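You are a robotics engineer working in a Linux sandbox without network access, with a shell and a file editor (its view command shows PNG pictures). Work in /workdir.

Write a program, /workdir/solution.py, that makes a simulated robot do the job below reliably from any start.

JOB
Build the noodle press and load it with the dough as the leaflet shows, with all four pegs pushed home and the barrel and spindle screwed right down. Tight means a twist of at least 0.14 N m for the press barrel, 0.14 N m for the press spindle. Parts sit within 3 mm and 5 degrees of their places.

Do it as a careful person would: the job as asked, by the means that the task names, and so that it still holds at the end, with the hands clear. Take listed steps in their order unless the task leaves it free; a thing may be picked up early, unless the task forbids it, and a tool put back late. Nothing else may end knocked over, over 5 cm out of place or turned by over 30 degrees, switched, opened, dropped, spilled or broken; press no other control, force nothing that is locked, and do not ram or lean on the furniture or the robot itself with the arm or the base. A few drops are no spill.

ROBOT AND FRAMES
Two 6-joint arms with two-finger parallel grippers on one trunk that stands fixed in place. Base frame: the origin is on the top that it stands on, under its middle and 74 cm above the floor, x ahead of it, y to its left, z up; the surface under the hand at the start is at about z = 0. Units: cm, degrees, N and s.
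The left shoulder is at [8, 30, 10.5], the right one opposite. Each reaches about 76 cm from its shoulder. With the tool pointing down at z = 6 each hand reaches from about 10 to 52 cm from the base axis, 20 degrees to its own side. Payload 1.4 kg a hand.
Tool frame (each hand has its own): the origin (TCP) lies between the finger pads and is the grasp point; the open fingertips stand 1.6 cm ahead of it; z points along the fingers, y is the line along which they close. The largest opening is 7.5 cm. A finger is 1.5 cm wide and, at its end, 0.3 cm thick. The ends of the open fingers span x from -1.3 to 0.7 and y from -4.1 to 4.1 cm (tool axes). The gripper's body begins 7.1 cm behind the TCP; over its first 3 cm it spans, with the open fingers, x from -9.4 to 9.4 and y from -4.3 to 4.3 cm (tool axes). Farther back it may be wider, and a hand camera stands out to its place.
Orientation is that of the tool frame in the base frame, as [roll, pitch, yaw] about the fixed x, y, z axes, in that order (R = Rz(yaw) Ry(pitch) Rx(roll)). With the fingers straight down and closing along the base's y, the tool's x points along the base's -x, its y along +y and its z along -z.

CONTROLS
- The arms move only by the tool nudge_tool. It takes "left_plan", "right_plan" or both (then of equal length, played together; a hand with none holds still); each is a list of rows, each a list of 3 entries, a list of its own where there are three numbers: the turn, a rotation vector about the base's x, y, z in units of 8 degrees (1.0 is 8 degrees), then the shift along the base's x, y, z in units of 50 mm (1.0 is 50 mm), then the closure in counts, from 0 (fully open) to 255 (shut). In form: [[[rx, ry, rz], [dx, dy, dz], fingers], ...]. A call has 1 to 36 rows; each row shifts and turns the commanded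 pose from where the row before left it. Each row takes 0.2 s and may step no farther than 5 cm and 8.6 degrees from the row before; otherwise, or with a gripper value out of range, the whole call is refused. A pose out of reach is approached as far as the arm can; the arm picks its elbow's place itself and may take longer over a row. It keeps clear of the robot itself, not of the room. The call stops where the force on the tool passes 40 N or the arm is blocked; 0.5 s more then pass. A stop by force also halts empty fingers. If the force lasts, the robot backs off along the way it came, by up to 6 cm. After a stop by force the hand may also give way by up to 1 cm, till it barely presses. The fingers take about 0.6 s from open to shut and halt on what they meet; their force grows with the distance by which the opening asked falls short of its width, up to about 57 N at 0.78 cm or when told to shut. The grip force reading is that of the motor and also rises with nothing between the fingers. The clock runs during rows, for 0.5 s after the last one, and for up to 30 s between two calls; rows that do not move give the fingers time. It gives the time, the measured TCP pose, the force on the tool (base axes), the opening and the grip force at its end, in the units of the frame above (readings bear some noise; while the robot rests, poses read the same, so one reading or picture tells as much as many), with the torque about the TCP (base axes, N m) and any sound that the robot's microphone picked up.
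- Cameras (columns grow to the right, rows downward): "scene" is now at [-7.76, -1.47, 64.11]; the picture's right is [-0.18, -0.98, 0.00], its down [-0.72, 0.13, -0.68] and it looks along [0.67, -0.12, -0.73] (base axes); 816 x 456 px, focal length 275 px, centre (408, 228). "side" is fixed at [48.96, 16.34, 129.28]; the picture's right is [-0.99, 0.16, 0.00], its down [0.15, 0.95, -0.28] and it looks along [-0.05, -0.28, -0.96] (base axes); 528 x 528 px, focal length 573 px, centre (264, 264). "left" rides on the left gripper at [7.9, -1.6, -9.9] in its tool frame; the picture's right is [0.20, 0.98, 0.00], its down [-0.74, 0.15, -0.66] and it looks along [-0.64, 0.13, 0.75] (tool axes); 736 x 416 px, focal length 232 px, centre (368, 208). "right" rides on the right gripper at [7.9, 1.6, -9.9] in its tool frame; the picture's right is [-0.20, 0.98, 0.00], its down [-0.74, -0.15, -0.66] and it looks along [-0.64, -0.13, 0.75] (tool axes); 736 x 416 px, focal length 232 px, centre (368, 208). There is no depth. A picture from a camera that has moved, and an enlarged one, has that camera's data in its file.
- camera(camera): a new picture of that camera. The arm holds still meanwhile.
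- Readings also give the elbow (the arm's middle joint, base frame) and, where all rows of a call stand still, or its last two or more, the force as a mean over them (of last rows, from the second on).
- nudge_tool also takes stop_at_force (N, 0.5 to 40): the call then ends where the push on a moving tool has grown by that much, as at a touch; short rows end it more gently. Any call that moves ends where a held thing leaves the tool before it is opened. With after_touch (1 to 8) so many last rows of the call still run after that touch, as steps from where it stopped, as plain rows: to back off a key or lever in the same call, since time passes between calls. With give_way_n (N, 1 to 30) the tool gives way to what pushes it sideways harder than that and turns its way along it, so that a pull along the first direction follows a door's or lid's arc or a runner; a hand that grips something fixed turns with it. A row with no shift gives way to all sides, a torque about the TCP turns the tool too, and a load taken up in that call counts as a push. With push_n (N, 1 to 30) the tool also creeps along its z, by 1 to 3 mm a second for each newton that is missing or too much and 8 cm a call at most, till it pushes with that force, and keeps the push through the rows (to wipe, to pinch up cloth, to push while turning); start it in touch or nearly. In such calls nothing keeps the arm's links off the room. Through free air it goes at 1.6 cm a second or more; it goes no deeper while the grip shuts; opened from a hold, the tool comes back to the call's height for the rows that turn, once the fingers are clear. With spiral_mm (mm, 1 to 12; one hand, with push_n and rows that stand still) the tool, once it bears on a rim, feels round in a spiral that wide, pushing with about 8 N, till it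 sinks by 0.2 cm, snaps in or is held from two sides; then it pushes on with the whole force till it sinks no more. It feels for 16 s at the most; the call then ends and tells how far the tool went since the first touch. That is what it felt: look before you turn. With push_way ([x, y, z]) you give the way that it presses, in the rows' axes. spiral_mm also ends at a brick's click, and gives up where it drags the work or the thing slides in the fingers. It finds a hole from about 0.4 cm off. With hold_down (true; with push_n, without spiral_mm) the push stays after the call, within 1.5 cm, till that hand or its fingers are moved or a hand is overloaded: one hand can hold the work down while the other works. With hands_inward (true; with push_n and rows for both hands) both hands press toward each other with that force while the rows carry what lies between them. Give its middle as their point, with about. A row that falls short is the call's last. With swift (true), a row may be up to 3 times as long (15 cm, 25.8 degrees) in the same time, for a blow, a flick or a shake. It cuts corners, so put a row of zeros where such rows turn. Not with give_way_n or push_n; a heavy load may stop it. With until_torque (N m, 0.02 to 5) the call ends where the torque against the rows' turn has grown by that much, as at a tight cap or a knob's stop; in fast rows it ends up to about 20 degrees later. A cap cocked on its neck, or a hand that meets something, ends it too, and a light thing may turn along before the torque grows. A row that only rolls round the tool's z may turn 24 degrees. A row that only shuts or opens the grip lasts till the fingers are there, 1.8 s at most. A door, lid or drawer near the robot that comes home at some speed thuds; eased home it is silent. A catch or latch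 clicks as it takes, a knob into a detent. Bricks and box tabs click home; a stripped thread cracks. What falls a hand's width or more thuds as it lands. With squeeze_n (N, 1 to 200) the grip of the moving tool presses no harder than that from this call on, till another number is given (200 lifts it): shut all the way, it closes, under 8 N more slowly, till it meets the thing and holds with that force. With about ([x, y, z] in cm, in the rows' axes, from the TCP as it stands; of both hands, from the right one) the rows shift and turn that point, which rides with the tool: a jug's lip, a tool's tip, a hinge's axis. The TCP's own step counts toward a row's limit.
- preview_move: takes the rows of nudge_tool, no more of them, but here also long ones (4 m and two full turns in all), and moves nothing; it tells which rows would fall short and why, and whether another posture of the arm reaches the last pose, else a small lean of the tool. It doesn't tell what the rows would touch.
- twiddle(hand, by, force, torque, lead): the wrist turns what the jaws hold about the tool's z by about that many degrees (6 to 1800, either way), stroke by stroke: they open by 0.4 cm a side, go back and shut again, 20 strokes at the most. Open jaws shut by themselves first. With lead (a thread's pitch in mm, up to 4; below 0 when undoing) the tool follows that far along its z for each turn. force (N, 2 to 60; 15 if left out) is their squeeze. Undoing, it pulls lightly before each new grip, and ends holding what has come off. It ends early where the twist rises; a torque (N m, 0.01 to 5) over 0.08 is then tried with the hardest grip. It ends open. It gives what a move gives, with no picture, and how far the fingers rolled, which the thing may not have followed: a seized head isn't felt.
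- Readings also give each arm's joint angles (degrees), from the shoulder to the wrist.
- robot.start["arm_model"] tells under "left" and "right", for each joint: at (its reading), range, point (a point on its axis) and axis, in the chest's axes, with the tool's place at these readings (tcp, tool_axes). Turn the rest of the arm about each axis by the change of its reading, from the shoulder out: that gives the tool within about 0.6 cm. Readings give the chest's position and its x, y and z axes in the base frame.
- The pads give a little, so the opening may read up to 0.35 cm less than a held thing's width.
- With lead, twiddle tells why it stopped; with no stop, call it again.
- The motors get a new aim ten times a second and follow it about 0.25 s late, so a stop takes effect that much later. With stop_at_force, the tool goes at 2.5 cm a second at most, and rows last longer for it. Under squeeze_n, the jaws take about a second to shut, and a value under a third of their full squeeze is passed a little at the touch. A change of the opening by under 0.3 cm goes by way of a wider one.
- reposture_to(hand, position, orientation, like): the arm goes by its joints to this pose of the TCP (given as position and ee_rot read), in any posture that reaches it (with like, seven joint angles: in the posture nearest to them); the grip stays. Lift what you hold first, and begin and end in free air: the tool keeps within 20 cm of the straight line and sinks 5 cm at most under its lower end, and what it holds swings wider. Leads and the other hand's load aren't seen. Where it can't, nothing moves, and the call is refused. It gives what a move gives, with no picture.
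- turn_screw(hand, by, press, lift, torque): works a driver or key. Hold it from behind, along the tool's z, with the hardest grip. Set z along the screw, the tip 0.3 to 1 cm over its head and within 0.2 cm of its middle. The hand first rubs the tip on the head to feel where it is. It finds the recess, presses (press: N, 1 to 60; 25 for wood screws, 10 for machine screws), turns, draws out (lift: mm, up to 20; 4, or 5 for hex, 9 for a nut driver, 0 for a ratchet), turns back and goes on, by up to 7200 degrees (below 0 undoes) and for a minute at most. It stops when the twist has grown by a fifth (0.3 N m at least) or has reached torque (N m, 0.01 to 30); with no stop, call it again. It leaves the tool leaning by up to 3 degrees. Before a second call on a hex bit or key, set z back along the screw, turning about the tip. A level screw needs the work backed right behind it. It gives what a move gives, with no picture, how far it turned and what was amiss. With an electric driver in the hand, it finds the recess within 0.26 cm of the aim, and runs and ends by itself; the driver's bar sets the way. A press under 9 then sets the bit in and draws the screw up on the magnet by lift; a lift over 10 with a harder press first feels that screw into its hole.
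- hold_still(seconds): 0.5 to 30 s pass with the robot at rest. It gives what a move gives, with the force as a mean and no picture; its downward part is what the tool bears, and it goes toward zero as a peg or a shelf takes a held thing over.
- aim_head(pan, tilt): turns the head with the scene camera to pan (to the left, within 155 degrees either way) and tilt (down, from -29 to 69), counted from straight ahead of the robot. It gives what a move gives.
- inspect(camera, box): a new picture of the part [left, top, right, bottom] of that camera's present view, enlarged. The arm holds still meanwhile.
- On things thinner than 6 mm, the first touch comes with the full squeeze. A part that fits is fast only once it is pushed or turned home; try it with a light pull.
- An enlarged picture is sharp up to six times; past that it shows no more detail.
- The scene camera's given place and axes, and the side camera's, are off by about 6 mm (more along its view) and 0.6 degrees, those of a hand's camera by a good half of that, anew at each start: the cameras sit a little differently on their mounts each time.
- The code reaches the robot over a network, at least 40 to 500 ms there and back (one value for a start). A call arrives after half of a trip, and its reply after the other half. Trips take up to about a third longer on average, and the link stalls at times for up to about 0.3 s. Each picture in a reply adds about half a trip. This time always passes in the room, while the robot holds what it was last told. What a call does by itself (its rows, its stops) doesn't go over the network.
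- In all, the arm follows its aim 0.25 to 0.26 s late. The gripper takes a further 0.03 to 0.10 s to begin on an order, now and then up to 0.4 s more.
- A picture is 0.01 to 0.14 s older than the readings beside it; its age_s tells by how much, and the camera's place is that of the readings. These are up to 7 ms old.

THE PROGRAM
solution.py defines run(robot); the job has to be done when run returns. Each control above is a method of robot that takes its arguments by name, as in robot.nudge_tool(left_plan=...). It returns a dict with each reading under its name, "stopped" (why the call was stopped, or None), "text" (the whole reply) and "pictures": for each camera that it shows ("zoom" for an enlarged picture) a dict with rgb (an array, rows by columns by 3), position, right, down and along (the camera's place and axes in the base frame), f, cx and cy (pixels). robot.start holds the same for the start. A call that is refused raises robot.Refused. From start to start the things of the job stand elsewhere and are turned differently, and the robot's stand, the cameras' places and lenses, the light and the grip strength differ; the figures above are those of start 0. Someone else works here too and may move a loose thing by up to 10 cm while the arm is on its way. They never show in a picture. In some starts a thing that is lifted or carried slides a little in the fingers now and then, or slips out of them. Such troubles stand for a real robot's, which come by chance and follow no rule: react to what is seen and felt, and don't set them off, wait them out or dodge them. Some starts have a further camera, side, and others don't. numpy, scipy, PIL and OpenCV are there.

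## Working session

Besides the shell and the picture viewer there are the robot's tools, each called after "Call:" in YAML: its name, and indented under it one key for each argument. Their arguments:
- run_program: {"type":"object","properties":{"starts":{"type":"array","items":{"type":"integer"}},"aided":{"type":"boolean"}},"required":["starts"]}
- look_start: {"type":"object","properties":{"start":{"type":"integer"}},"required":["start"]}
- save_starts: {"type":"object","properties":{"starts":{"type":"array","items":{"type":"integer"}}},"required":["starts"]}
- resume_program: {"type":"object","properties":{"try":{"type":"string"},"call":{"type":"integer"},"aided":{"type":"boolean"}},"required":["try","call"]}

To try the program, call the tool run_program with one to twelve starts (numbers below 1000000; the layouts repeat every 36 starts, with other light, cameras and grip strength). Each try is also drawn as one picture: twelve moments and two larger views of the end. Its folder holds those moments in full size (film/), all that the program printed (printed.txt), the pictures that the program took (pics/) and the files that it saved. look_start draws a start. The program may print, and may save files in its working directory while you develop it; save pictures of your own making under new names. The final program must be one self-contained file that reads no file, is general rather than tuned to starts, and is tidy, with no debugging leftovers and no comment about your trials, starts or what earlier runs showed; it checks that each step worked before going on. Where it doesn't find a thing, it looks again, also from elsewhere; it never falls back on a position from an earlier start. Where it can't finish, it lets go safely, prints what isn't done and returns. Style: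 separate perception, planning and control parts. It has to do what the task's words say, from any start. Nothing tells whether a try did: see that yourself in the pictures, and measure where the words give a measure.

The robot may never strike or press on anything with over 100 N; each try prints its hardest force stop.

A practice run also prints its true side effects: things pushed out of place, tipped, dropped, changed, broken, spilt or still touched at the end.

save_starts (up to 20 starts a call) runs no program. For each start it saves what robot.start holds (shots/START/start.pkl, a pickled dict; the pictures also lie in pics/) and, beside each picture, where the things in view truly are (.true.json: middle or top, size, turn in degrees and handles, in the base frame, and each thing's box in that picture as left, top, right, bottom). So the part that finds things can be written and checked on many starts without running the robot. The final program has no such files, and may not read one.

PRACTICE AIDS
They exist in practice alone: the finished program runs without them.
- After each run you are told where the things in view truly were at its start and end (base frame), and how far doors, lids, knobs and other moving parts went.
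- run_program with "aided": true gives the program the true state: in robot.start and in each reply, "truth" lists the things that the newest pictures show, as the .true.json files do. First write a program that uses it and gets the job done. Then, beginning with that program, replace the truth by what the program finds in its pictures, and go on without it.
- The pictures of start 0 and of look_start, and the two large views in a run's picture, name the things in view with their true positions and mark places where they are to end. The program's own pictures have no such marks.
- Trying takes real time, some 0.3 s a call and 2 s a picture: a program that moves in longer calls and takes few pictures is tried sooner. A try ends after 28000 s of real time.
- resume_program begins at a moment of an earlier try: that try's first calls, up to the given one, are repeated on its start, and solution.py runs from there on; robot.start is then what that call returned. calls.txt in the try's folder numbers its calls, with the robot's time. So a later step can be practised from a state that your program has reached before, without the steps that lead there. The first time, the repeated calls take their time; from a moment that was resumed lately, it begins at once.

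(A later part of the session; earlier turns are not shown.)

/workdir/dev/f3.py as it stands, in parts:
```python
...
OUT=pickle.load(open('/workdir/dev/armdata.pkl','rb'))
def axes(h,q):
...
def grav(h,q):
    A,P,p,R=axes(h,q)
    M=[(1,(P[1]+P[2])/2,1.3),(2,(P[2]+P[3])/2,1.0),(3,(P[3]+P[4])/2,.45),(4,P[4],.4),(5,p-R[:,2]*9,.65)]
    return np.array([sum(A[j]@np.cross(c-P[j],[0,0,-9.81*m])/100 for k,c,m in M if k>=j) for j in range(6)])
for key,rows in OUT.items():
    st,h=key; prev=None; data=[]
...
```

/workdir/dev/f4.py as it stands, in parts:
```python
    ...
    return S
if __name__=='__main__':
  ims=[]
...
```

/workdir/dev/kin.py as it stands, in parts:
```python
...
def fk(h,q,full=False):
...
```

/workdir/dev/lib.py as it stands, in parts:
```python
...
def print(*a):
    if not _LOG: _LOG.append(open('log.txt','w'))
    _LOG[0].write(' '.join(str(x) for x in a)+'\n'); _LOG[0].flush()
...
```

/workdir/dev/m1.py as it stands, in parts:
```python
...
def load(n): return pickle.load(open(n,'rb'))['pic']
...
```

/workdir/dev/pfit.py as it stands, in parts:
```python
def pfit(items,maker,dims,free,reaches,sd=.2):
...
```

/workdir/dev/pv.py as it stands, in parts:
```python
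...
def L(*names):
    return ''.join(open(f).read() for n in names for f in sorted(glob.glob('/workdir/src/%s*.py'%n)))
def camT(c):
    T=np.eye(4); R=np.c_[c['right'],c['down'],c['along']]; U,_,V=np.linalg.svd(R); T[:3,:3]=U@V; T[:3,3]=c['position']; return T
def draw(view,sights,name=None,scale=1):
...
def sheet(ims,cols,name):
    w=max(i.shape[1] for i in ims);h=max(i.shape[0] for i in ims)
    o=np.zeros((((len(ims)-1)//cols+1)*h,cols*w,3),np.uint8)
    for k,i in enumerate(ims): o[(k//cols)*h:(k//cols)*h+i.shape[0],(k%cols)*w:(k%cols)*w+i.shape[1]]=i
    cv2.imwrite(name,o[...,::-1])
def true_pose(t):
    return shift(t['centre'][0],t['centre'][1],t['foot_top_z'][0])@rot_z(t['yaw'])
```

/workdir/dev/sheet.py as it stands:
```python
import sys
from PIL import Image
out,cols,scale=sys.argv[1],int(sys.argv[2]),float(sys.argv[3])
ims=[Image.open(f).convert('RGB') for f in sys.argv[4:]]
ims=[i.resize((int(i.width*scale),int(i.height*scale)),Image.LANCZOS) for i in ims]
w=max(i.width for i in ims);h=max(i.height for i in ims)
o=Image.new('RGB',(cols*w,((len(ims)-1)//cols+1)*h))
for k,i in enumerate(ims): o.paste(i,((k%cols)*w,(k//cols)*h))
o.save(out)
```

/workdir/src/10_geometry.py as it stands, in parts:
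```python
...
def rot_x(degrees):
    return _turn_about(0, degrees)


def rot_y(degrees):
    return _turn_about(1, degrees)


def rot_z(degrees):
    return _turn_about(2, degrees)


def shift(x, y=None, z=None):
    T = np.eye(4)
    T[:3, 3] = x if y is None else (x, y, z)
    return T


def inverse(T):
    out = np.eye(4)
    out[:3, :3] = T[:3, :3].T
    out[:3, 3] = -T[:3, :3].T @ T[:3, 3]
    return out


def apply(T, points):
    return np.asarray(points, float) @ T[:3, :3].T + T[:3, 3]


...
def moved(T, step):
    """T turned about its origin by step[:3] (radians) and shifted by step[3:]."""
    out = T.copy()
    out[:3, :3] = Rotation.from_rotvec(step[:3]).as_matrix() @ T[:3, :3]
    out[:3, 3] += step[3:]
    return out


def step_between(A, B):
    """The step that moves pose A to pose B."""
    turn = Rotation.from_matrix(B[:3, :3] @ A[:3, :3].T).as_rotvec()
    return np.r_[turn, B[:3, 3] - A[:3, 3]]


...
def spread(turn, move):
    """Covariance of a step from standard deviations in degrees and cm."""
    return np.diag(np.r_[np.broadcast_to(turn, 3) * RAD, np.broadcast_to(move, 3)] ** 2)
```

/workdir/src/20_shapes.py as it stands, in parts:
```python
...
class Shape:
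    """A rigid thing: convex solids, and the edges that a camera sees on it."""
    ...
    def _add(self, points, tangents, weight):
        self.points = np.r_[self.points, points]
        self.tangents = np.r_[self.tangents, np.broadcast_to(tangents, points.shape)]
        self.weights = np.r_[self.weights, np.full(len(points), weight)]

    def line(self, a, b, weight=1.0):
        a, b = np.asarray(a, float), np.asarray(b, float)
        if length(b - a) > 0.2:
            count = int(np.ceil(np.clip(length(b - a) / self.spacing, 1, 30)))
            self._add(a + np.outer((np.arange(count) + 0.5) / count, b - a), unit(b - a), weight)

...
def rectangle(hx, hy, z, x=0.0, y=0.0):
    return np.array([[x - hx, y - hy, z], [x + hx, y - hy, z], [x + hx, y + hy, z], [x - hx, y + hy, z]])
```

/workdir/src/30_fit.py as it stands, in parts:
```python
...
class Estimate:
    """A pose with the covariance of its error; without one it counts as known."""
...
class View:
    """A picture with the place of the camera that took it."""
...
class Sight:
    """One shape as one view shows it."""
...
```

View /workdir/pics/a.png

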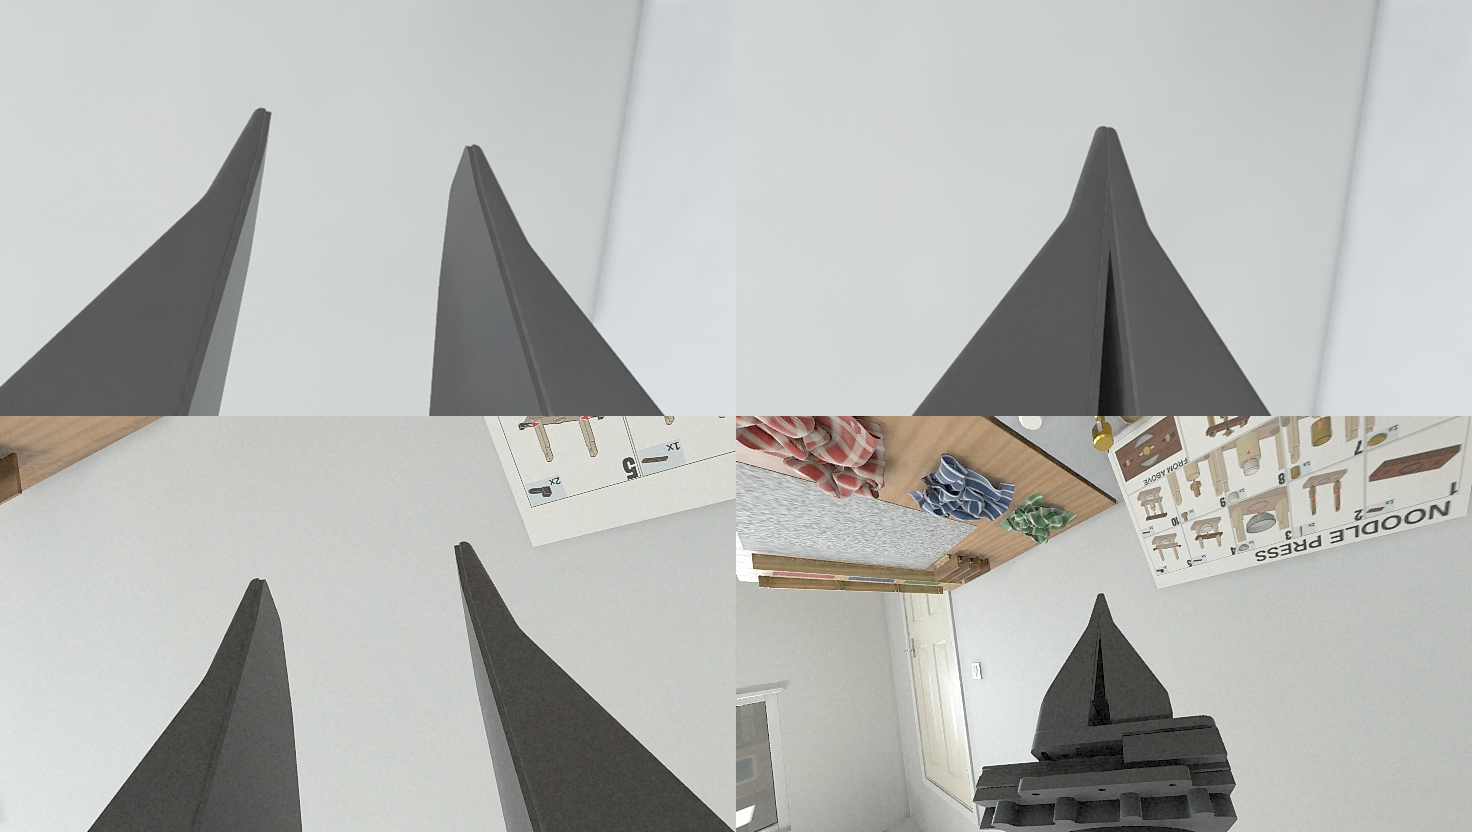

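View /workdir/pics/b.png

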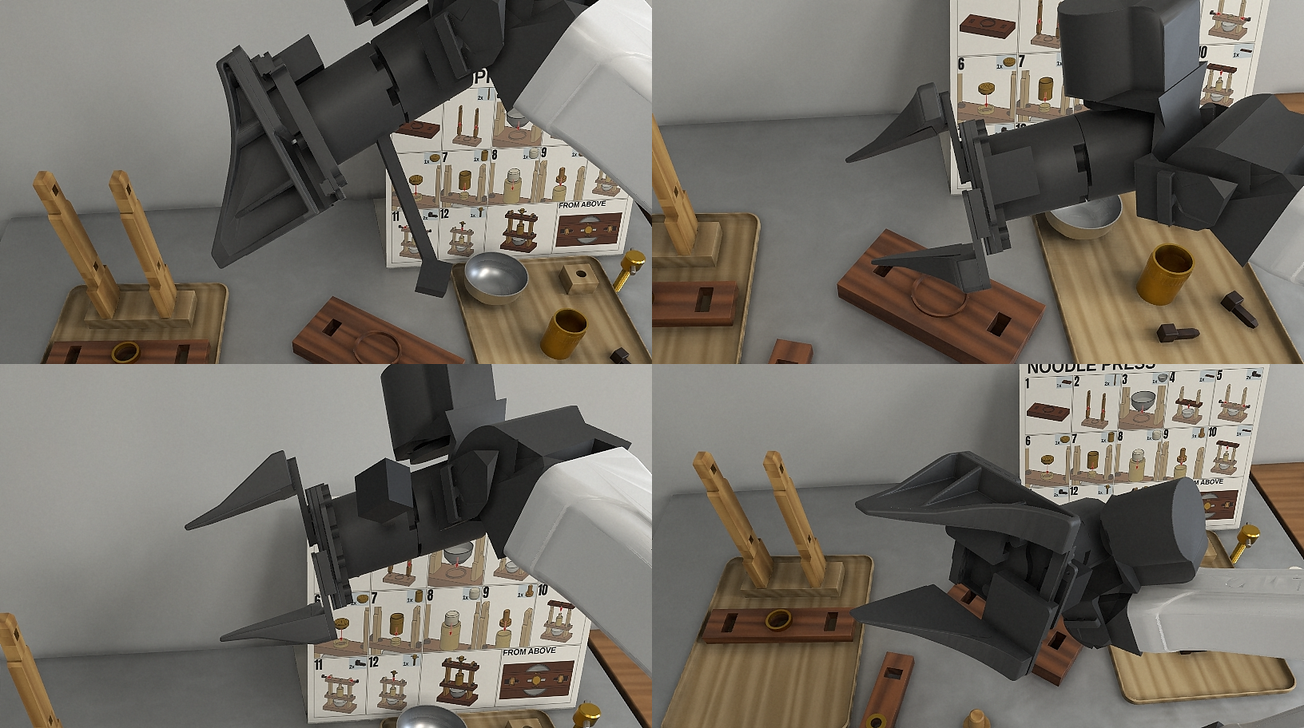

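```bash
cd /workdir; cat > dev/f6.py <<'EOF'
exec(open('/workdir/dev/pv.py').read()); exec(L('10','20','30')); exec(open('/workdir/dev/pfit.py').read())
np.set_printoptions(precision=2,suppress=True,linewidth=200)
def readT(r,h): e=r[h+'_ee_rot']; return shift(r[h+'_position'])@rot_z(e[2])@rot_y(e[1])@rot_x(e[0])
for k in range(0,26,4):
    s=pickle.load(open('/workdir/shots/%d/start.pkl'%k,'rb'))
    print(k,[( (inverse(readT(s,h))@camT(s['pictures'][h]))[:3,3].round(2).tolist(),(inverse(readT(s,h))@camT(s['pictures'][h]))[:3,2].round(3).tolist(),round(s['pictures'][h]['f'])) for h in ('left','right')],np.round(s['pictures']['scene']['position'],1),s['left_opening'])
print(s['pictures']['left']['position'],s['pictures']['left']['right'],s['left_position'],s['left_ee_rot'],s['left_opening'])
D=dict(t0=.17,z0=1.5,t1=.62,z1=-.2,x1=.7,t2=2.55,z2=-4.6,x2=.7,bx0=-.3,bx1=-3.,bz1=-1.3,bx2=-6,by2=.3,zt=1.6)
OP=(7.5,3.735,0.0)
def mk(d):
    S={}
    for o in OP:
        s=Shape(.17)
        for k in (-1,1):
            P=lambda x,t,z:[x,k*(o/2+t),z]
            s.line(P(.7,d['t0'],1.4),P(d['x1'],d['t1'],d['z1'])); s.line(P(d['x1'],d['t1'],d['z1']),P(d['x2'],d['t2'],d['z2']))
            s.line(P(d['x2'],d['t2'],d['z2']-.01),P(d['x2'],d['t2']+.05,-5.9))
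            s._add(np.array([P(.62,.08,d['zt'])]),[0,1,0],4.)
            if o>7: s.line(P(-1.2,0,d['z0']-1.2),P(d['bx1'],0,d['bz1'])); s.line(P(d['bx1'],0,d['bz1']),P(d['bx2'],d['by2'],-3.5))
        s.corners=[np.array([[0,0,-1.]])]; S[o]=s
    return S
items=[];cams=[]
for st in (12,14,18,5):
    for h in ('left','right'):
        cam=None; mine=[]
        for f,o in (('fing0',7.5),('fing128',3.735),('fing255',0.),('fingw0',7.5),('fingw255',0.)):
            P=pickle.load(open('/workdir/runs/007_start%d/%s_%s.pkl'%(st,h,f),'rb'))
            if st==12: print(P['read'][h+'_opening'],end=' ')
            if cam is None: M=inverse(readT(P['read'],h))@camT(P['pic']); cam=Estimate(M,spread(.35,[.3,.3,.3])); cams.append((cam,M))
            mine.append((View(P['pic'],cam),o,Estimate(np.eye(4))))
        ss=[Sight(v,mk(D)[o],e) for v,o,e in mine]; fit(ss,(.8,.5,.3)); items+=mine; cam.cov=spread(.35,.35)
d=D
for it in range(3):
    d,ss=pfit(items,mk,d,[k for k in D if k not in('zt','bx0','bx1','bx2')],(.3,.15,.1),sd=.3)
    x=np.array([step_between(M,c.T) for c,M in cams]); x[:,:3]/=RAD; print(x.mean(0),x.std(0))
print(x)
sheet([draw(s.view,[s]) for s in (ss[0],ss[3],ss[17],ss[19])],2,'/workdir/pics/a.png')
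EOF
python dev/f6.py
```

```text
0 [([7.88, -1.58, -9.84], [-0.644, 0.133, 0.753], 232), ([7.95, 1.57, -10.02], [-0.643, -0.133, 0.754], 232)] [-7.8 -1.5 64.1] 7.5
4 [([7.97, -1.58, -9.85], [-0.643, 0.131, 0.754], 232), ([7.79, 1.6, -10.05], [-0.643, -0.135, 0.754], 232)] [-8.2  0.9 63.4] 7.49
8 [([7.84, -1.6, -9.88], [-0.642, 0.133, 0.755], 232), ([7.95, 1.56, -10.03], [-0.642, -0.133, 0.755], 232)] [-7.7  1.1 64.1] 7.5
12 [([7.86, -1.58, -9.87], [-0.641, 0.133, 0.756], 232), ([7.9, 1.56, -10.04], [-0.642, -0.132, 0.755], 232)] [-8.2 -1.3 63.4] 7.51
16 [([7.9, -1.69, -9.86], [-0.642, 0.135, 0.754], 232), ([7.94, 1.71, -10.04], [-0.644, -0.131, 0.754], 232)] [-8.9  2.2 62.9] 7.49
20 [([7.97, -1.65, -9.87], [-0.642, 0.134, 0.755], 232), ([7.81, 1.68, -10.04], [-0.642, -0.132, 0.755], 232)] [-9.  -3.6 63.3] 7.49
24 [([7.91, -1.6, -9.88], [-0.642, 0.132, 0.755], 232), ([7.86, 1.6, -10.02], [-0.643, -0.134, 0.754], 232)] [-8.2 -0.9 63.3] 7.5
[22.64 28.13 22.35] [-0.2   0.98 -0.  ] [30.5, 29.71, 12.43] [-179.9, -0.3, 180.0] 7.5
7.51 3.7 0.0 7.51 0.0 7.51 3.7 0.0 7.51 0.0 t0=0.196(5) z0=2.319(55) t1=0.637(7) z1=-1.141(30) x1=0.908(18) t2=2.254(8) z2=-5.062(23) x2=1.213(22) bz1=-2.055(56) by2=0.504(12)
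[-0.08 -4.24  0.03  0.8   0.02  0.79] [0.48 0.28 0.41 0.26 0.2  0.11]
t0=0.200(5) z0=2.301(55) t1=0.637(7) z1=-1.177(30) x1=0.923(18) t2=2.242(8) z2=-5.112(23) x2=1.239(22) bz1=-2.087(56) by2=0.511(12)
[-0.08 -4.05  0.02  0.79  0.02  0.73] [0.57 0.28 0.49 0.26 0.22 0.12]
t0=0.200(5) z0=2.301(55) t1=0.637(7) z1=-1.182(30) x1=0.916(18) t2=2.241(8) z2=-5.121(23) x2=1.224(22) bz1=-2.057(56) by2=0.507(12)
[-0.08 -3.87  0.02  0.76  0.02  0.7 ] [0.58 0.29 0.5  0.26 0.22 0.12]
[[ 0.04 -4.15  0.49  0.35  0.19  0.79]
 [-0.46 -4.37 -0.26  1.   -0.22  0.72]
 [ 0.37 -3.7   0.58  0.47  0.15  0.73]
 [-0.84 -3.6  -0.44  0.88 -0.25  0.73]
 [ 0.91 -3.48  0.69  1.14  0.16  0.41]
 [-0.46 -4.06 -0.62  0.9  -0.24  0.66]
 [ 0.44 -3.86  0.23  0.76  0.39  0.77]
 [-0.66 -3.69 -0.49  0.57 -0.04  0.8 ]]
```

View /workdir/pics/a.png

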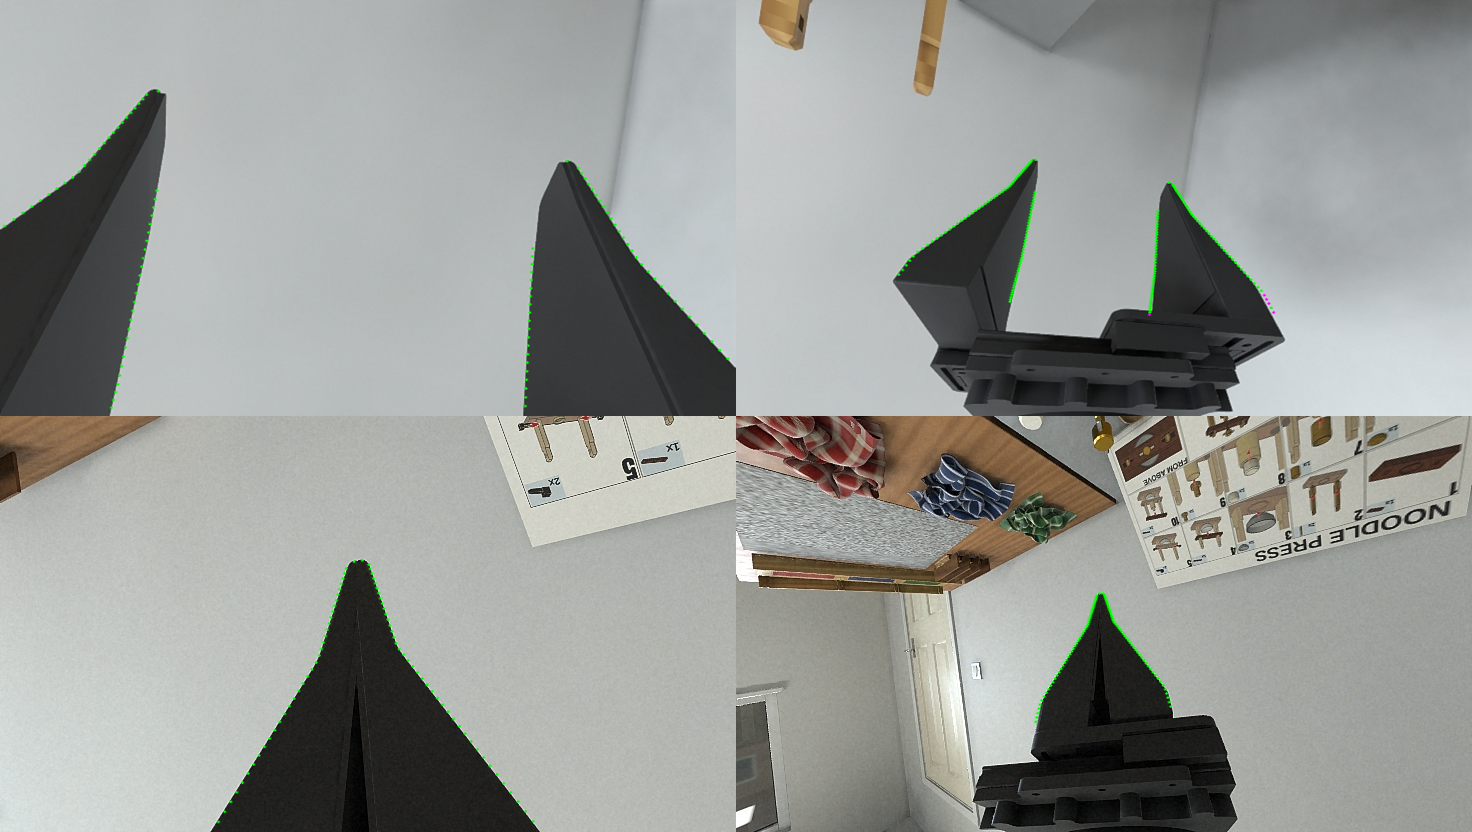

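```bash
cd /workdir; cat > dev/f7.py <<'EOF'
src=open('/workdir/dev/f3.py').read(); exec(src[:src.index('for key,rows')]); exec(L('20','30')); exec(open('/workdir/dev/pfit.py').read())
def readT(r,h): e=r[h+'_ee_rot']; return shift(r[h+'_position'])@rot_z(e[2])@rot_y(e[1])@rot_x(e[0])
MOUNT={}
for key,rows in OUT.items():
    st,h=key; data=[]; Ms=[]
    for r in rows:
        q=r['q']; e=step_between(r['c0'],r['T']); Ms.append(inverse(readT(r['read'],h))@r['c0'])
        if r['ql']<.62: continue
        A,P,p,R=axes(h,q); c=r['c0'][:3,3]
        J=np.r_[A.T,np.cross(A,c-P).T]*RAD
        Jm=np.zeros((6,6)); Jm[:3,:3]=R*RAD; Jm[3:,3:]=R
        Jb=np.eye(6); Jb[:3,:3]*=RAD; Jb[3:,:3]=np.cross(np.eye(3),c-P[0]).T*RAD
        W=np.linalg.cholesky(np.linalg.inv(r['cov']*2+spread(.08,.04))).T
        data.append((W@np.c_[J,Jm,(J*grav(h,q))[:,1:],Jb],W@e))
    sig=np.array([.6,.5,.5,2,1.5,2.5]+[.35]*3+[.3,.3,.5]+[.02,.05,.1,.3,.3]+[.3,.35,.05,.5,.2,.3]); mu=np.zeros(23); mu[12:17]=[.045,.045,.35,.5,.1]; mu[18]=-.9
    for it in range(3):
        X=np.concatenate([d[0] for d in data]); y=np.concatenate([d[1] for d in data]); C=np.linalg.inv(X.T@X+np.diag(1/sig**2)); x=mu+C@X.T@(y-X@mu)
        r=[np.linalg.norm(d[1]-d[0]@x) for d in data]
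        if max(r)>6: data.pop(int(np.argmax(r)))
    print(key,len(data),x[6:12],np.sqrt(np.diag(C))[6:12],x[17:], 'mount noise',np.std([step_between(Ms[0],m)*[57,57,57,1,1,1] for m in Ms],0).round(3).tolist())
    k=np.diag([RAD]*3+[1]*3); MOUNT[key]=(moved(Ms[0],k@x[6:12]),k@C[6:12,6:12]@k,Ms[0])
D=dict(t0=.17,x0=.7,t1=.62,z1=-.2,x1=.7,t2=2.3,z2=-4.2,x2=.7,t3=2.4,bz0=.3,bz1=-1.3,by1=0.,by2=.3,bz2=-3.5,zt=1.6)
OP=(7.5,3.70,0.0)
def mk(d):
    S={}
    for o in OP:
        s=Shape(.17)
        for k in (-1,1):
            P=lambda x,t,z:[x,k*(o/2+t),z]
            s.line(P(d['x0'],d['t0'],1.2),P(d['x1'],d['t1'],d['z1'])); s.line(P(d['x1'],d['t1'],d['z1']),P(d['x2'],d['t2'],d['z2']))
            s.line(P(d['x2'],d['t2'],d['z2']-.01),P(d['x2'],d['t3'],-5.2))
            s._add(np.array([P(.62,.08,d['zt'])]),[0,1,0],4.)
            if o>7: s.line(P(-1.2,0,d['bz0']),P(-3,d['by1'],d['bz1'])); s.line(P(-3,d['by1'],d['bz1']),P(-6,d['by2'],d['bz2']))
        s.corners=[np.array([[0,0,-1.]])]; S[o]=s
    return S
items=[];cams=[]
for (st,h),(M,C,M0) in MOUNT.items():
    cam=Estimate(M,C); cams.append((cam,M,M0))
    for f,o in (('fing0',7.5),('fing128',3.7),('fing255',0.),('fingw0',7.5),('fingw255',0.)):
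        P=pickle.load(open('/workdir/runs/007_start%d/%s_%s.pkl'%(st,h,f),'rb')); items.append((View(P['pic'],cam),o,Estimate(np.eye(4))))
print(repr(P['pic']['right']),P['pic']['position'].tolist())
d,ss=pfit(items,mk,D,list(D),(.8,.5,.3,.15,.1),sd=.5)
x=np.array([step_between(M,c.T) for c,M,M0 in cams]); x[:,:3]/=RAD; print(x)
x=np.array([step_between(M0,c.T) for c,M,M0 in cams]); x[:,:3]/=RAD; print(x.mean(0),x.std(0))
sheet([draw(s.view,[s]) for s in (ss[0],ss[3],ss[17],ss[19])],2,'/workdir/pics/a.png')
EOF
python dev/f7.py
```

```text
(12, 'left') 20 [-0.61 -0.1   0.04 -0.25  0.    0.11] [0.05 0.05 0.34 0.03 0.08 0.04] [-0.01 -1.25 -0.    0.02 -0.05 -0.06] mount noise [0.078, 0.076, 0.066, 0.066, 0.059, 0.031]
(12, 'right') 19 [-0.04 -0.59  0.09  0.31 -0.06 -0.14] [0.04 0.04 0.34 0.03 0.08 0.04] [ 0.1  -1.16 -0.   -0.93 -0.2  -0.24] mount noise [0.091, 0.091, 0.106, 0.071, 0.06, 0.044]
(14, 'left') 16 [-0.06  0.31  0.   -0.07 -0.01 -0.06] [0.04 0.05 0.34 0.03 0.07 0.04] [ 0.24 -1.14  0.    1.47 -0.1  -0.46] mount noise [0.063, 0.074, 0.097, 0.071, 0.088, 0.037]
(14, 'right') 20 [-0.53  0.19 -0.02  0.11 -0.   -0.16] [0.03 0.04 0.34 0.02 0.07 0.03] [-0.13 -0.54 -0.    0.5   0.26 -0.47] mount noise [0.108, 0.06, 0.096, 0.088, 0.11, 0.055]
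(18, 'left') 19 [ 0.54  0.31 -0.05  0.54 -0.07 -0.39] [0.04 0.05 0.34 0.03 0.07 0.04] [-0.2  -0.59 -0.01 -0.83  0.04  0.3 ] mount noise [0.092, 0.085, 0.06, 0.047, 0.063, 0.024]
(18, 'right') 20 [-0.01 -0.18  0.04  0.17  0.03 -0.19] [0.05 0.05 0.34 0.03 0.08 0.05] [ 0.12 -0.84  0.    0.26 -0.01 -0.29] mount noise [0.063, 0.064, 0.044, 0.046, 0.051, 0.036]
(5, 'left') 20 [ 0.18  0.06 -0.11  0.19  0.28  0.02] [0.04 0.05 0.34 0.02 0.07 0.05] [ 0.31 -1.24  0.    0.41  0.12 -0.13] mount noise [0.066, 0.097, 0.091, 0.059, 0.06, 0.022]
(5, 'right') 20 [-0.15  0.21 -0.09 -0.09  0.07 -0.06] [0.03 0.04 0.34 0.02 0.08 0.05] [-0.12 -1.04 -0.   -0.21 -0.06 -0.3 ] mount noise [0.1, 0.089, 0.105, 0.039, 0.046, 0.029]
array([0.6 , 0.78, 0.16]) [18.5, -35.41, 35.02]
t0=0.177(8) x0=0.830(15) t1=0.653(7) z1=-1.515(27) x1=0.849(11) t2=1.787(184) z2=-4.258(443) x2=0.868(12) t3=2.174(10) bz0=0.708(38) bz1=-1.970(73) by1=-0.010(10) by2=0.260(18) bz2=-4.910(147) zt=1.487(19)
[[ 0.05  0.04  0.15 -0.07 -0.02 -0.04]
 [-0.05  0.04 -0.09 -0.   -0.07  0.12]
 [ 0.02 -0.02  0.21 -0.01  0.   -0.05]
 [-0.06  0.01 -0.22  0.08 -0.13  0.08]
 [ 0.03  0.03  0.41 -0.04  0.09 -0.04]
 [-0.13  0.03 -0.33 -0.03 -0.29  0.04]
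 [-0.    0.    0.1  -0.02 -0.01 -0.06]
 [-0.1  -0.01 -0.17 -0.04 -0.2   0.03]]
[-0.12  0.04 -0.    0.1  -0.05 -0.1 ] [0.35 0.27 0.23 0.24 0.15 0.14]
```

View /workdir/pics/a.png

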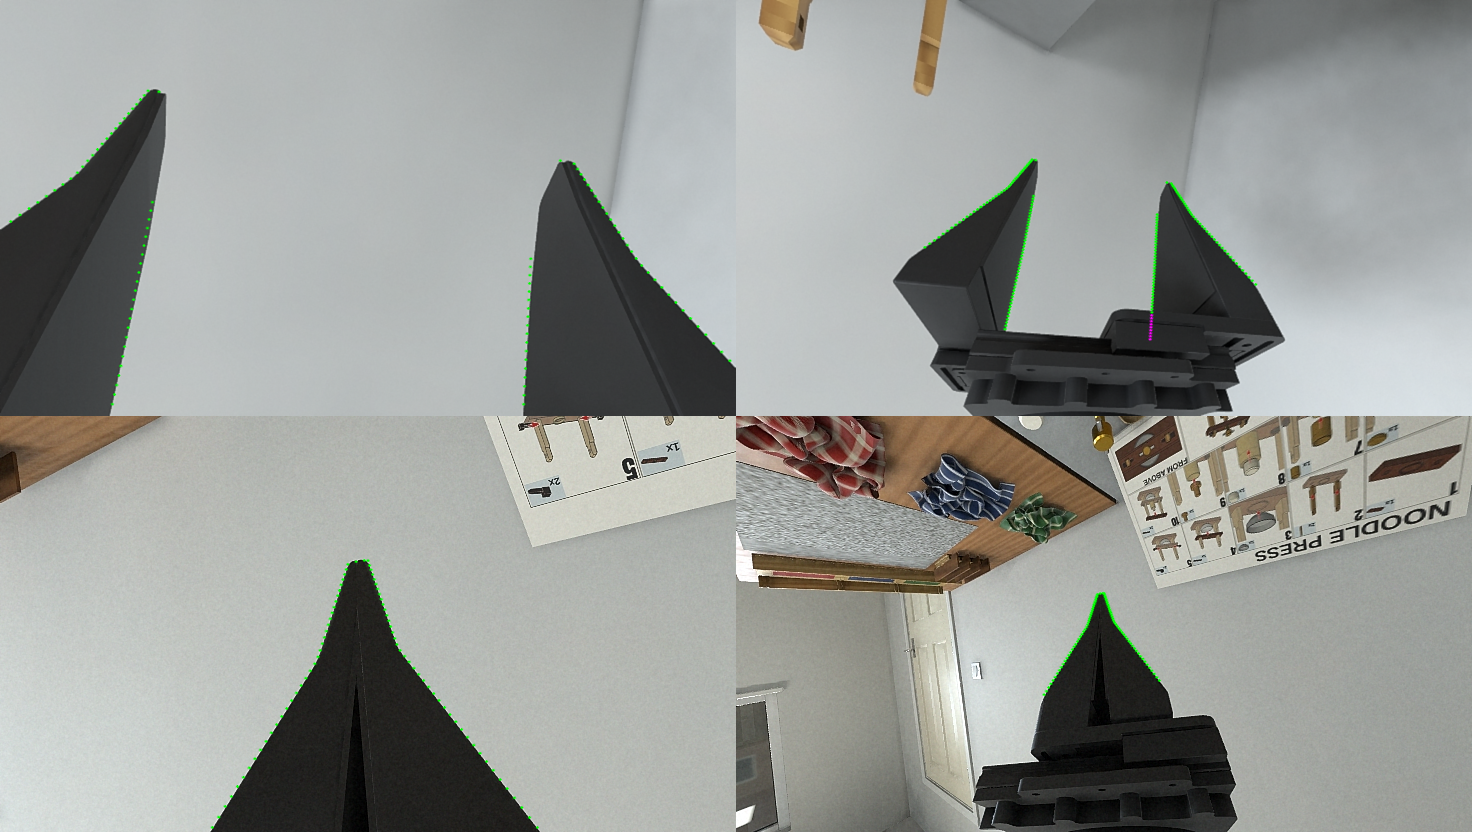

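```bash
cd /workdir; cat > dev/f8.py <<'EOF'
src=open('/workdir/dev/f3.py').read(); exec(src[:src.index('for key,rows')]); exec(L('20','30')); exec(open('/workdir/dev/pfit.py').read())
def readT(r,h): e=r[h+'_ee_rot']; return shift(r[h+'_position'])@rot_z(e[2])@rot_y(e[1])@rot_x(e[0])
def fkT(h,q): p,R=kin.fk(h,q); T=np.eye(4); T[:3,:3]=R; T[:3,3]=p; return T
for mode in ('c0','read','fk'):
  tot=[]
  for key,rows in OUT.items():
    st,h=key; data=[]
    M0=inverse(readT(rows[0]['read'],h))@rows[0]['c0']
    for r in rows:
        q=r['q']; c0={'c0':r['c0'],'read':readT(r['read'],h)@M0,'fk':fkT(h,q)@M0}[mode]; e=step_between(c0,r['T'])
        if r['ql']<.62: continue
        A,P,p,R=axes(h,q); c=c0[:3,3]
        J=np.r_[A.T,np.cross(A,c-P).T]*RAD
        Jm=np.zeros((6,6)); Jm[:3,:3]=R*RAD; Jm[3:,3:]=R
        Jb=np.eye(6); Jb[:3,:3]*=RAD; Jb[3:,:3]=np.cross(np.eye(3),c-P[0]).T*RAD
        W=np.linalg.cholesky(np.linalg.inv(r['cov']*2+spread(.08,.04))).T
        data.append((W@np.c_[J,Jm,(J*grav(h,q))[:,1:],Jb],W@e))
    sig=np.array([.6,.5,.5,2,1.5,2.5]+[.35]*3+[.3,.3,.5]+[.02,.05,.1,.3,.3]+[.3,.35,.05,.5,.2,.3]); mu=np.zeros(23); mu[12:17]=[.045,.045,.35,.5,.1]; mu[18]=-.9
    for it in range(4):
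        X=np.concatenate([d[0] for d in data]); y=np.concatenate([d[1] for d in data]); C=np.linalg.inv(X.T@X+np.diag(1/sig**2)); x=mu+C@X.T@(y-X@mu)
        r=[np.linalg.norm(d[1]-d[0]@x) for d in data]
        if max(r)>5: data.pop(int(np.argmax(r)))
    tot.append(np.sqrt(np.mean(np.square(r))/6))
    if mode=='read': print(key,x[:6],x[12:])
  print(mode,np.array(tot))
rows=OUT[12,'right']
for r in rows[:8]:
    T=readT(r['read'],'right'); print(r['q'],(inverse(T)@r['c0'])[:3,3],r['c0'][:3,3]-apply(T,[7.9,1.6,-9.9]),T[:3,3]-fkT('right',r['q'])[:3,3])
EOF
python dev/f8.py
```

```text
c0 [0.86 0.85 1.15 0.97 0.92 0.91 0.78 1.05]
(12, 'left') [-0.01  0.62  0.01 -0.04 -0.15 -0.73] [ 0.03  0.03  0.36  0.89  0.21 -0.07 -1.13  0.   -0.03 -0.02 -0.11]
(12, 'right') [-0.27  0.55 -0.13 -2.02 -0.67  3.1 ] [ 0.04  0.01  0.26  0.35 -0.04  0.05 -1.12 -0.   -0.9  -0.32 -0.13]
(14, 'left') [-0.    0.73 -0.34  3.78  0.11  0.77] [ 0.02  0.03  0.39  0.59  0.22  0.37 -1.12  0.    1.41 -0.04 -0.41]
(14, 'right') [-0.29 -0.14 -0.34  1.54 -0.15 -1.36] [ 0.06  0.08  0.41  0.57  0.24 -0.17 -0.57 -0.    0.6   0.25 -0.33]
(18, 'left') [ 0.8  -0.04  0.28 -2.8   2.23  3.33] [ 0.04  0.07  0.27  0.61  0.03 -0.12 -0.62 -0.01 -0.86  0.09  0.23]
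(18, 'right') [ 0.15 -0.01  0.21  0.81  0.93  2.3 ] [ 0.06  0.02  0.37  1.01 -0.08  0.17 -0.92  0.    0.34 -0.05 -0.25]
(5, 'left') [-0.33  0.41  0.31  0.54 -1.36  0.61] [ 0.05  0.05  0.4   0.59  0.26  0.24 -1.33  0.    0.44  0.2  -0.14]
(5, 'right') [-0.62  0.39 -0.34 -0.46 -2.15 -3.02] [ 0.05  0.08  0.23  0.57  0.02 -0.11 -0.98 -0.   -0.23 -0.07 -0.21]
read [0.91 1.08 1.05 1.09 0.89 0.86 0.91 0.92]
fk [0.95 0.99 1.08 1.12 0.93 0.87 0.91 1.02]
[ 62.2  10.   99.1  35.3 122.6  18.5] [  7.88   1.57 -10.04] [-0.08 -0.04  0.12] [0.03 0.01 0.01]
[ 63.9 -39.  131.   24.2 118.3  58.7] [  7.78   1.68 -10.  ] [-0.02 -0.05  0.17] [ 0.    0.02 -0.02]
[26.2 32.  58.2 63.  59.5 59.3] [  7.83   1.64 -10.12] [ 0.06 -0.13  0.18] [ 0.04 -0.02 -0.01]
[ 94.5  -0.7 104.7  75.9 120.1  -1.4] [  8.03   1.57 -10.  ] [-0.01 -0.13  0.11] [-0.02  0.01  0.05]
[ 2.  16.4 92.9 32.9 24.1 44.9] [  7.86   1.69 -10.02] [ 0.02 -0.1   0.12] [-0.03  0.03  0.02]
[ 86.8 -40.7 116.4  51.2 109.2  32.4] [  7.87   1.63 -10.07] [-0.07 -0.1   0.13] [-0.01  0.02  0.02]
[41.  -6.5 98.1 40.8 77.7 52.3] [  7.8    1.64 -10.04] [ 0.04 -0.08  0.15] [0.02 0.01 0.  ]
[ 93.6  -2.4  97.1  67.  121.2   4.2] [  7.93   1.64 -10.07] [-0.12 -0.07  0.11] [ 0.   -0.02 -0.02]
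```

```bash
cd /workdir; python - <<'EOF'
s=open('dev/f7.py').read()
s=s.replace("q=r['q']; e=step_between(r['c0'],r['T']); Ms.append(inverse(readT(r['read'],h))@r['c0'])","Ms.append(inverse(readT(r['read'],h))@r['c0']); q=r['q']; r['c0']=readT(r['read'],h)@Ms[0]; e=step_between(r['c0'],r['T'])")
a=s.index('D=dict(t0'); b=s.index('items=[];cams')
s=s[:a]+'''D=dict(t0=.18,x0=.83,t1=.65,z1=-1.5,x1=.85,t2=2.17,x2=.87,by0=0.,bz0=.5,by1=0.,bz1=-1.9,by2=.26,bz2=-4.0,zt=1.49,xt=.62,o0=7.5,o1=3.7,ya=0.,za=0.)
OP=(7.5,3.7,0.0)
def mk(d):
    S={}
    for o,oo in zip(OP,(d['o0'],d['o1'],0)):
        s=Shape(.17)
        for k in (-1,1):
            P=lambda x,t,z:[x+k*d['ya'],k*(oo/2+t),z+k*d['za']]
            s.line(P(d['x0'],d['t0'],1.0),P(d['x1'],d['t1'],d['z1'])); s.line(P(d['x1'],d['t1'],d['z1']),P(d['x2'],d['t2'],-5.2))
            s._add(np.array([P(d['xt'],.08,d['zt'])]),[0,1,0],4.)
            if o>7: s.line(P(-1.4,d['by0'],d['bz0']),P(-3,d['by1'],d['bz1'])); s.line(P(-3,d['by1'],d['bz1']),P(-5,d['by2'],d['bz2']))
        s.corners=[np.array([[0,0,-1.]])]; S[o]=s
    return S
'''+s[b:]
s+='''
print('finger only, against the arm calibration')
S=mk(d)
for use in ([0,2],[3,2],[3],[0]):
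  X=[]
  for i,(c,M,M0) in enumerate(cams):
    cam=Estimate(M0,spread(.3,.25)); ss=[]
    for v,o,e in [items[5*i+k] for k in use]: v.camera=cam; ss.append(Sight(v,S[o],e))
    fit(ss,(.6,.3,.15,.1)); x=step_between(M,cam.T); X.append(np.r_[x[:3]/RAD,x[3:],apply(cam.T@inverse(M),[0,0,1])-[0,0,1]])
  print(use,np.mean(X,0),np.std(X,0),np.sqrt(np.diag(cam.cov))*[57,57,57,1,1,1])
'''
open('dev/f7.py','w').write(s)
EOF
python dev/f7.py | tail -17
```

```text
(5, 'right') 20 [ 0.05  0.04 -0.07 -0.08  0.02 -0.04] [0.03 0.04 0.34 0.02 0.07 0.05] [-0.07 -0.95 -0.   -0.25 -0.1  -0.22] mount noise [0.1, 0.089, 0.105, 0.039, 0.046, 0.029]
array([0.6 , 0.78, 0.16]) [18.5, -35.41, 35.02]
t0=0.271(12) x0=0.594(34) t1=0.651(8) z1=-1.216(45) x1=0.623(33) t2=2.327(21) x2=0.597(35) by0=-0.125(13) bz0=0.515(112) by1=-0.028(11) bz1=-1.253(103) by2=0.118(21) bz2=-3.499(149) zt=1.390(256) xt=0.703(164) o0=7.768(34) o1=3.956(18) ya=0.004(6) za=-0.004(9)
[[ 0.03 -0.01  0.15 -0.    0.05 -0.06]
 [-0.02  0.01 -0.    0.01 -0.02  0.04]
 [-0.01 -0.02  0.09  0.03  0.01 -0.02]
 [ 0.02  0.01 -0.06  0.    0.01  0.05]
 [ 0.   -0.02  0.31  0.03  0.08 -0.04]
 [-0.03  0.01 -0.23 -0.02 -0.09  0.  ]
 [-0.02  0.01  0.04 -0.02 -0.01 -0.03]
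 [-0.03  0.01  0.04 -0.02 -0.03  0.02]]
[-0.06 -0.05  0.05  0.13 -0.03 -0.1 ] [0.34 0.27 0.13 0.25 0.11 0.14]
finger only, against the arm calibration
[0, 2] [ 0.01  0.03  0.05 -0.    0.   -0.02 -0.   -0.01 -0.01] [0.13 0.16 0.14 0.04 0.05 0.04 0.02 0.03 0.05] [0.13 0.19 0.13 0.03 0.03 0.04]
[3, 2] [ 0.    0.07  0.05 -0.    0.   -0.02  0.01 -0.01 -0.01] [0.13 0.15 0.12 0.03 0.05 0.04 0.02 0.02 0.05] [0.13 0.18 0.12 0.03 0.03 0.04]
[3] [ 0.01  0.11  0.05 -0.02  0.    0.02  0.   -0.01  0.03] [0.17 0.18 0.06 0.04 0.05 0.05 0.02 0.02 0.05] [0.17 0.21 0.24 0.04 0.06 0.06]
[0] [ 0.02  0.06  0.04 -0.01  0.   -0.02 -0.   -0.01 -0.01] [0.21 0.2  0.06 0.04 0.05 0.05 0.02 0.02 0.05] [0.2  0.24 0.23 0.04 0.06 0.06]
```

View /workdir/pics/a.png

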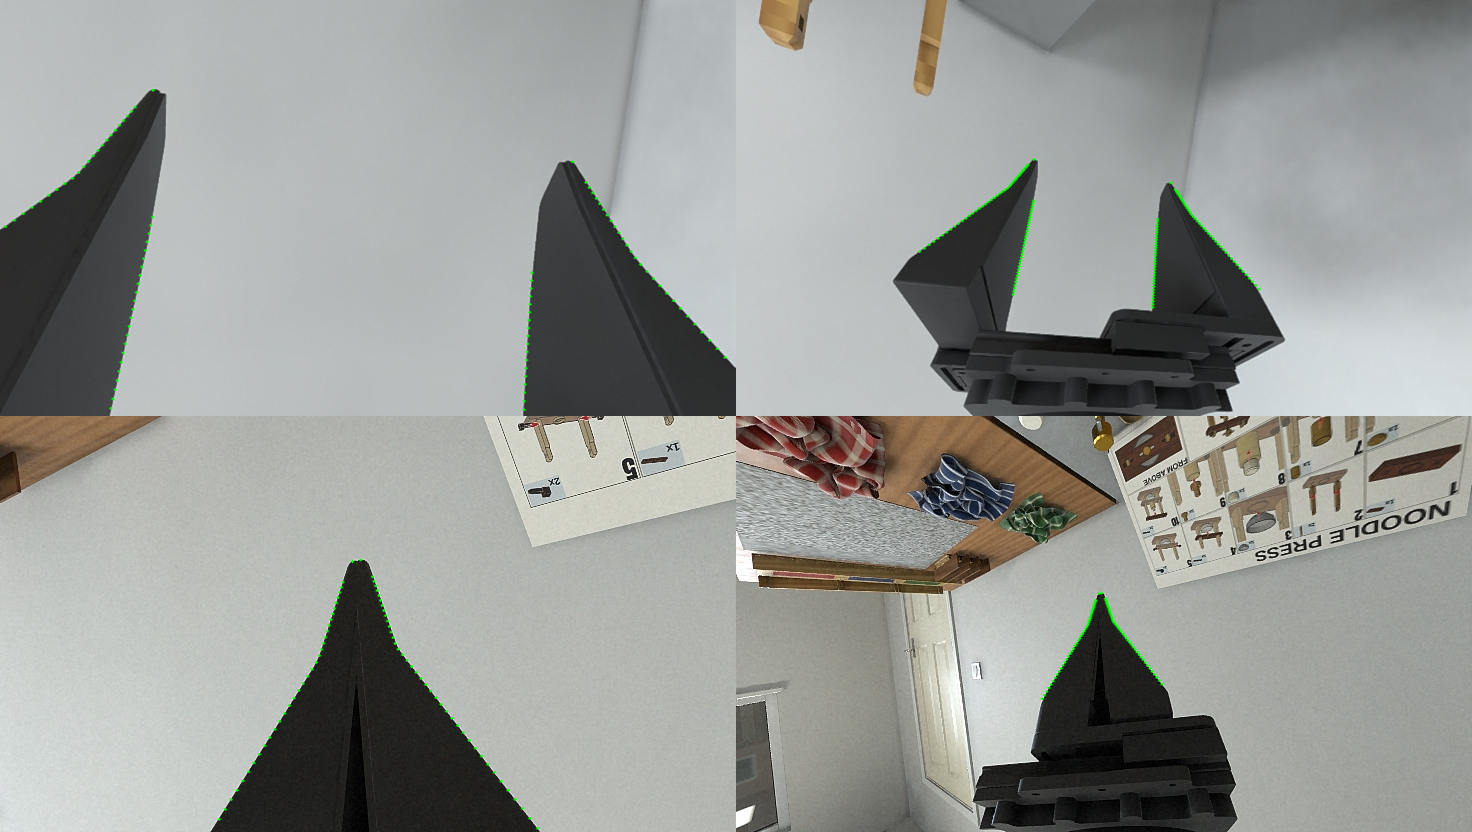

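```bash
cd /workdir; cat > dev/maps.py <<'EOF'
exec(open('/workdir/dev/pv.py').read()); exec(L('10','20'))
import json
def truth(k):
    out=[]
    for f in sorted(glob.glob('/workdir/shots/%d/pics/*.true.json'%k)):
        j=json.load(open(f)); j=j['things'] if isinstance(j,dict) else j
        for t in j:
            if not any(t['name']==u['name'] and t['centre']==u['centre'] for u in out): out.append(t)
    return out
if __name__=='__main__':
  ims=[]
  for k in range(26):
    im=np.full((170,320,3),255,np.uint8); P=lambda p:(int((80-p[1])*2*16),int((75-p[0])*2*16))
    for x in range(0,71,10): cv2.line(im,P((x,80)),P((x,-80)),(225,225,225),1,8,4)
    for y in range(-70,71,10): cv2.line(im,P((-10,y)),P((75,y)),(225,225,225) if y else (160,160,160),1,8,4)
    for s in (-1,1): cv2.circle(im,P((6,30*s)),5*32,(0,0,0),1,cv2.LINE_AA,4)
    tr=truth(k)
    for t in tr:
        n=t['name'].split()[-1]; c={'tray':(150,150,0),'base':(200,0,0),'bed':(255,0,255),'beam':(0,160,0),'post':(255,128,0),'peg':(0,0,0),'bowl':(0,0,255)}.get(n,(0,170,220))
        cv2.polylines(im,[np.array([P(p) for p in apply(true_pose(t),rectangle(t['size'][0]/2,t['size'][1]/2,0))])],True,c,1,cv2.LINE_AA,4)
    cv2.putText(im,'%d (%d)'%(k,len(tr)),(3,165),0,.5,(0,0,0)); ims.append(im)
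  sheet(ims,5,'/workdir/pics/a.png'); print(set(t['name'] for k in range(26) for t in truth(k)))
EOF
python dev/maps.py; python dev/sheet.py pics/b.png 3 0.68 shots/{1,2,3,6,9,13,17,20,23}/pics/000_scene.png
```

```text
{'press barrel', 'press plunger', 'steel bowl', 'press spindle', 'fittings tray', 'rice dough', 'press peg', 'press bed', 'press beam', 'press post', 'noodle die', 'press base', 'frame tray'}
```

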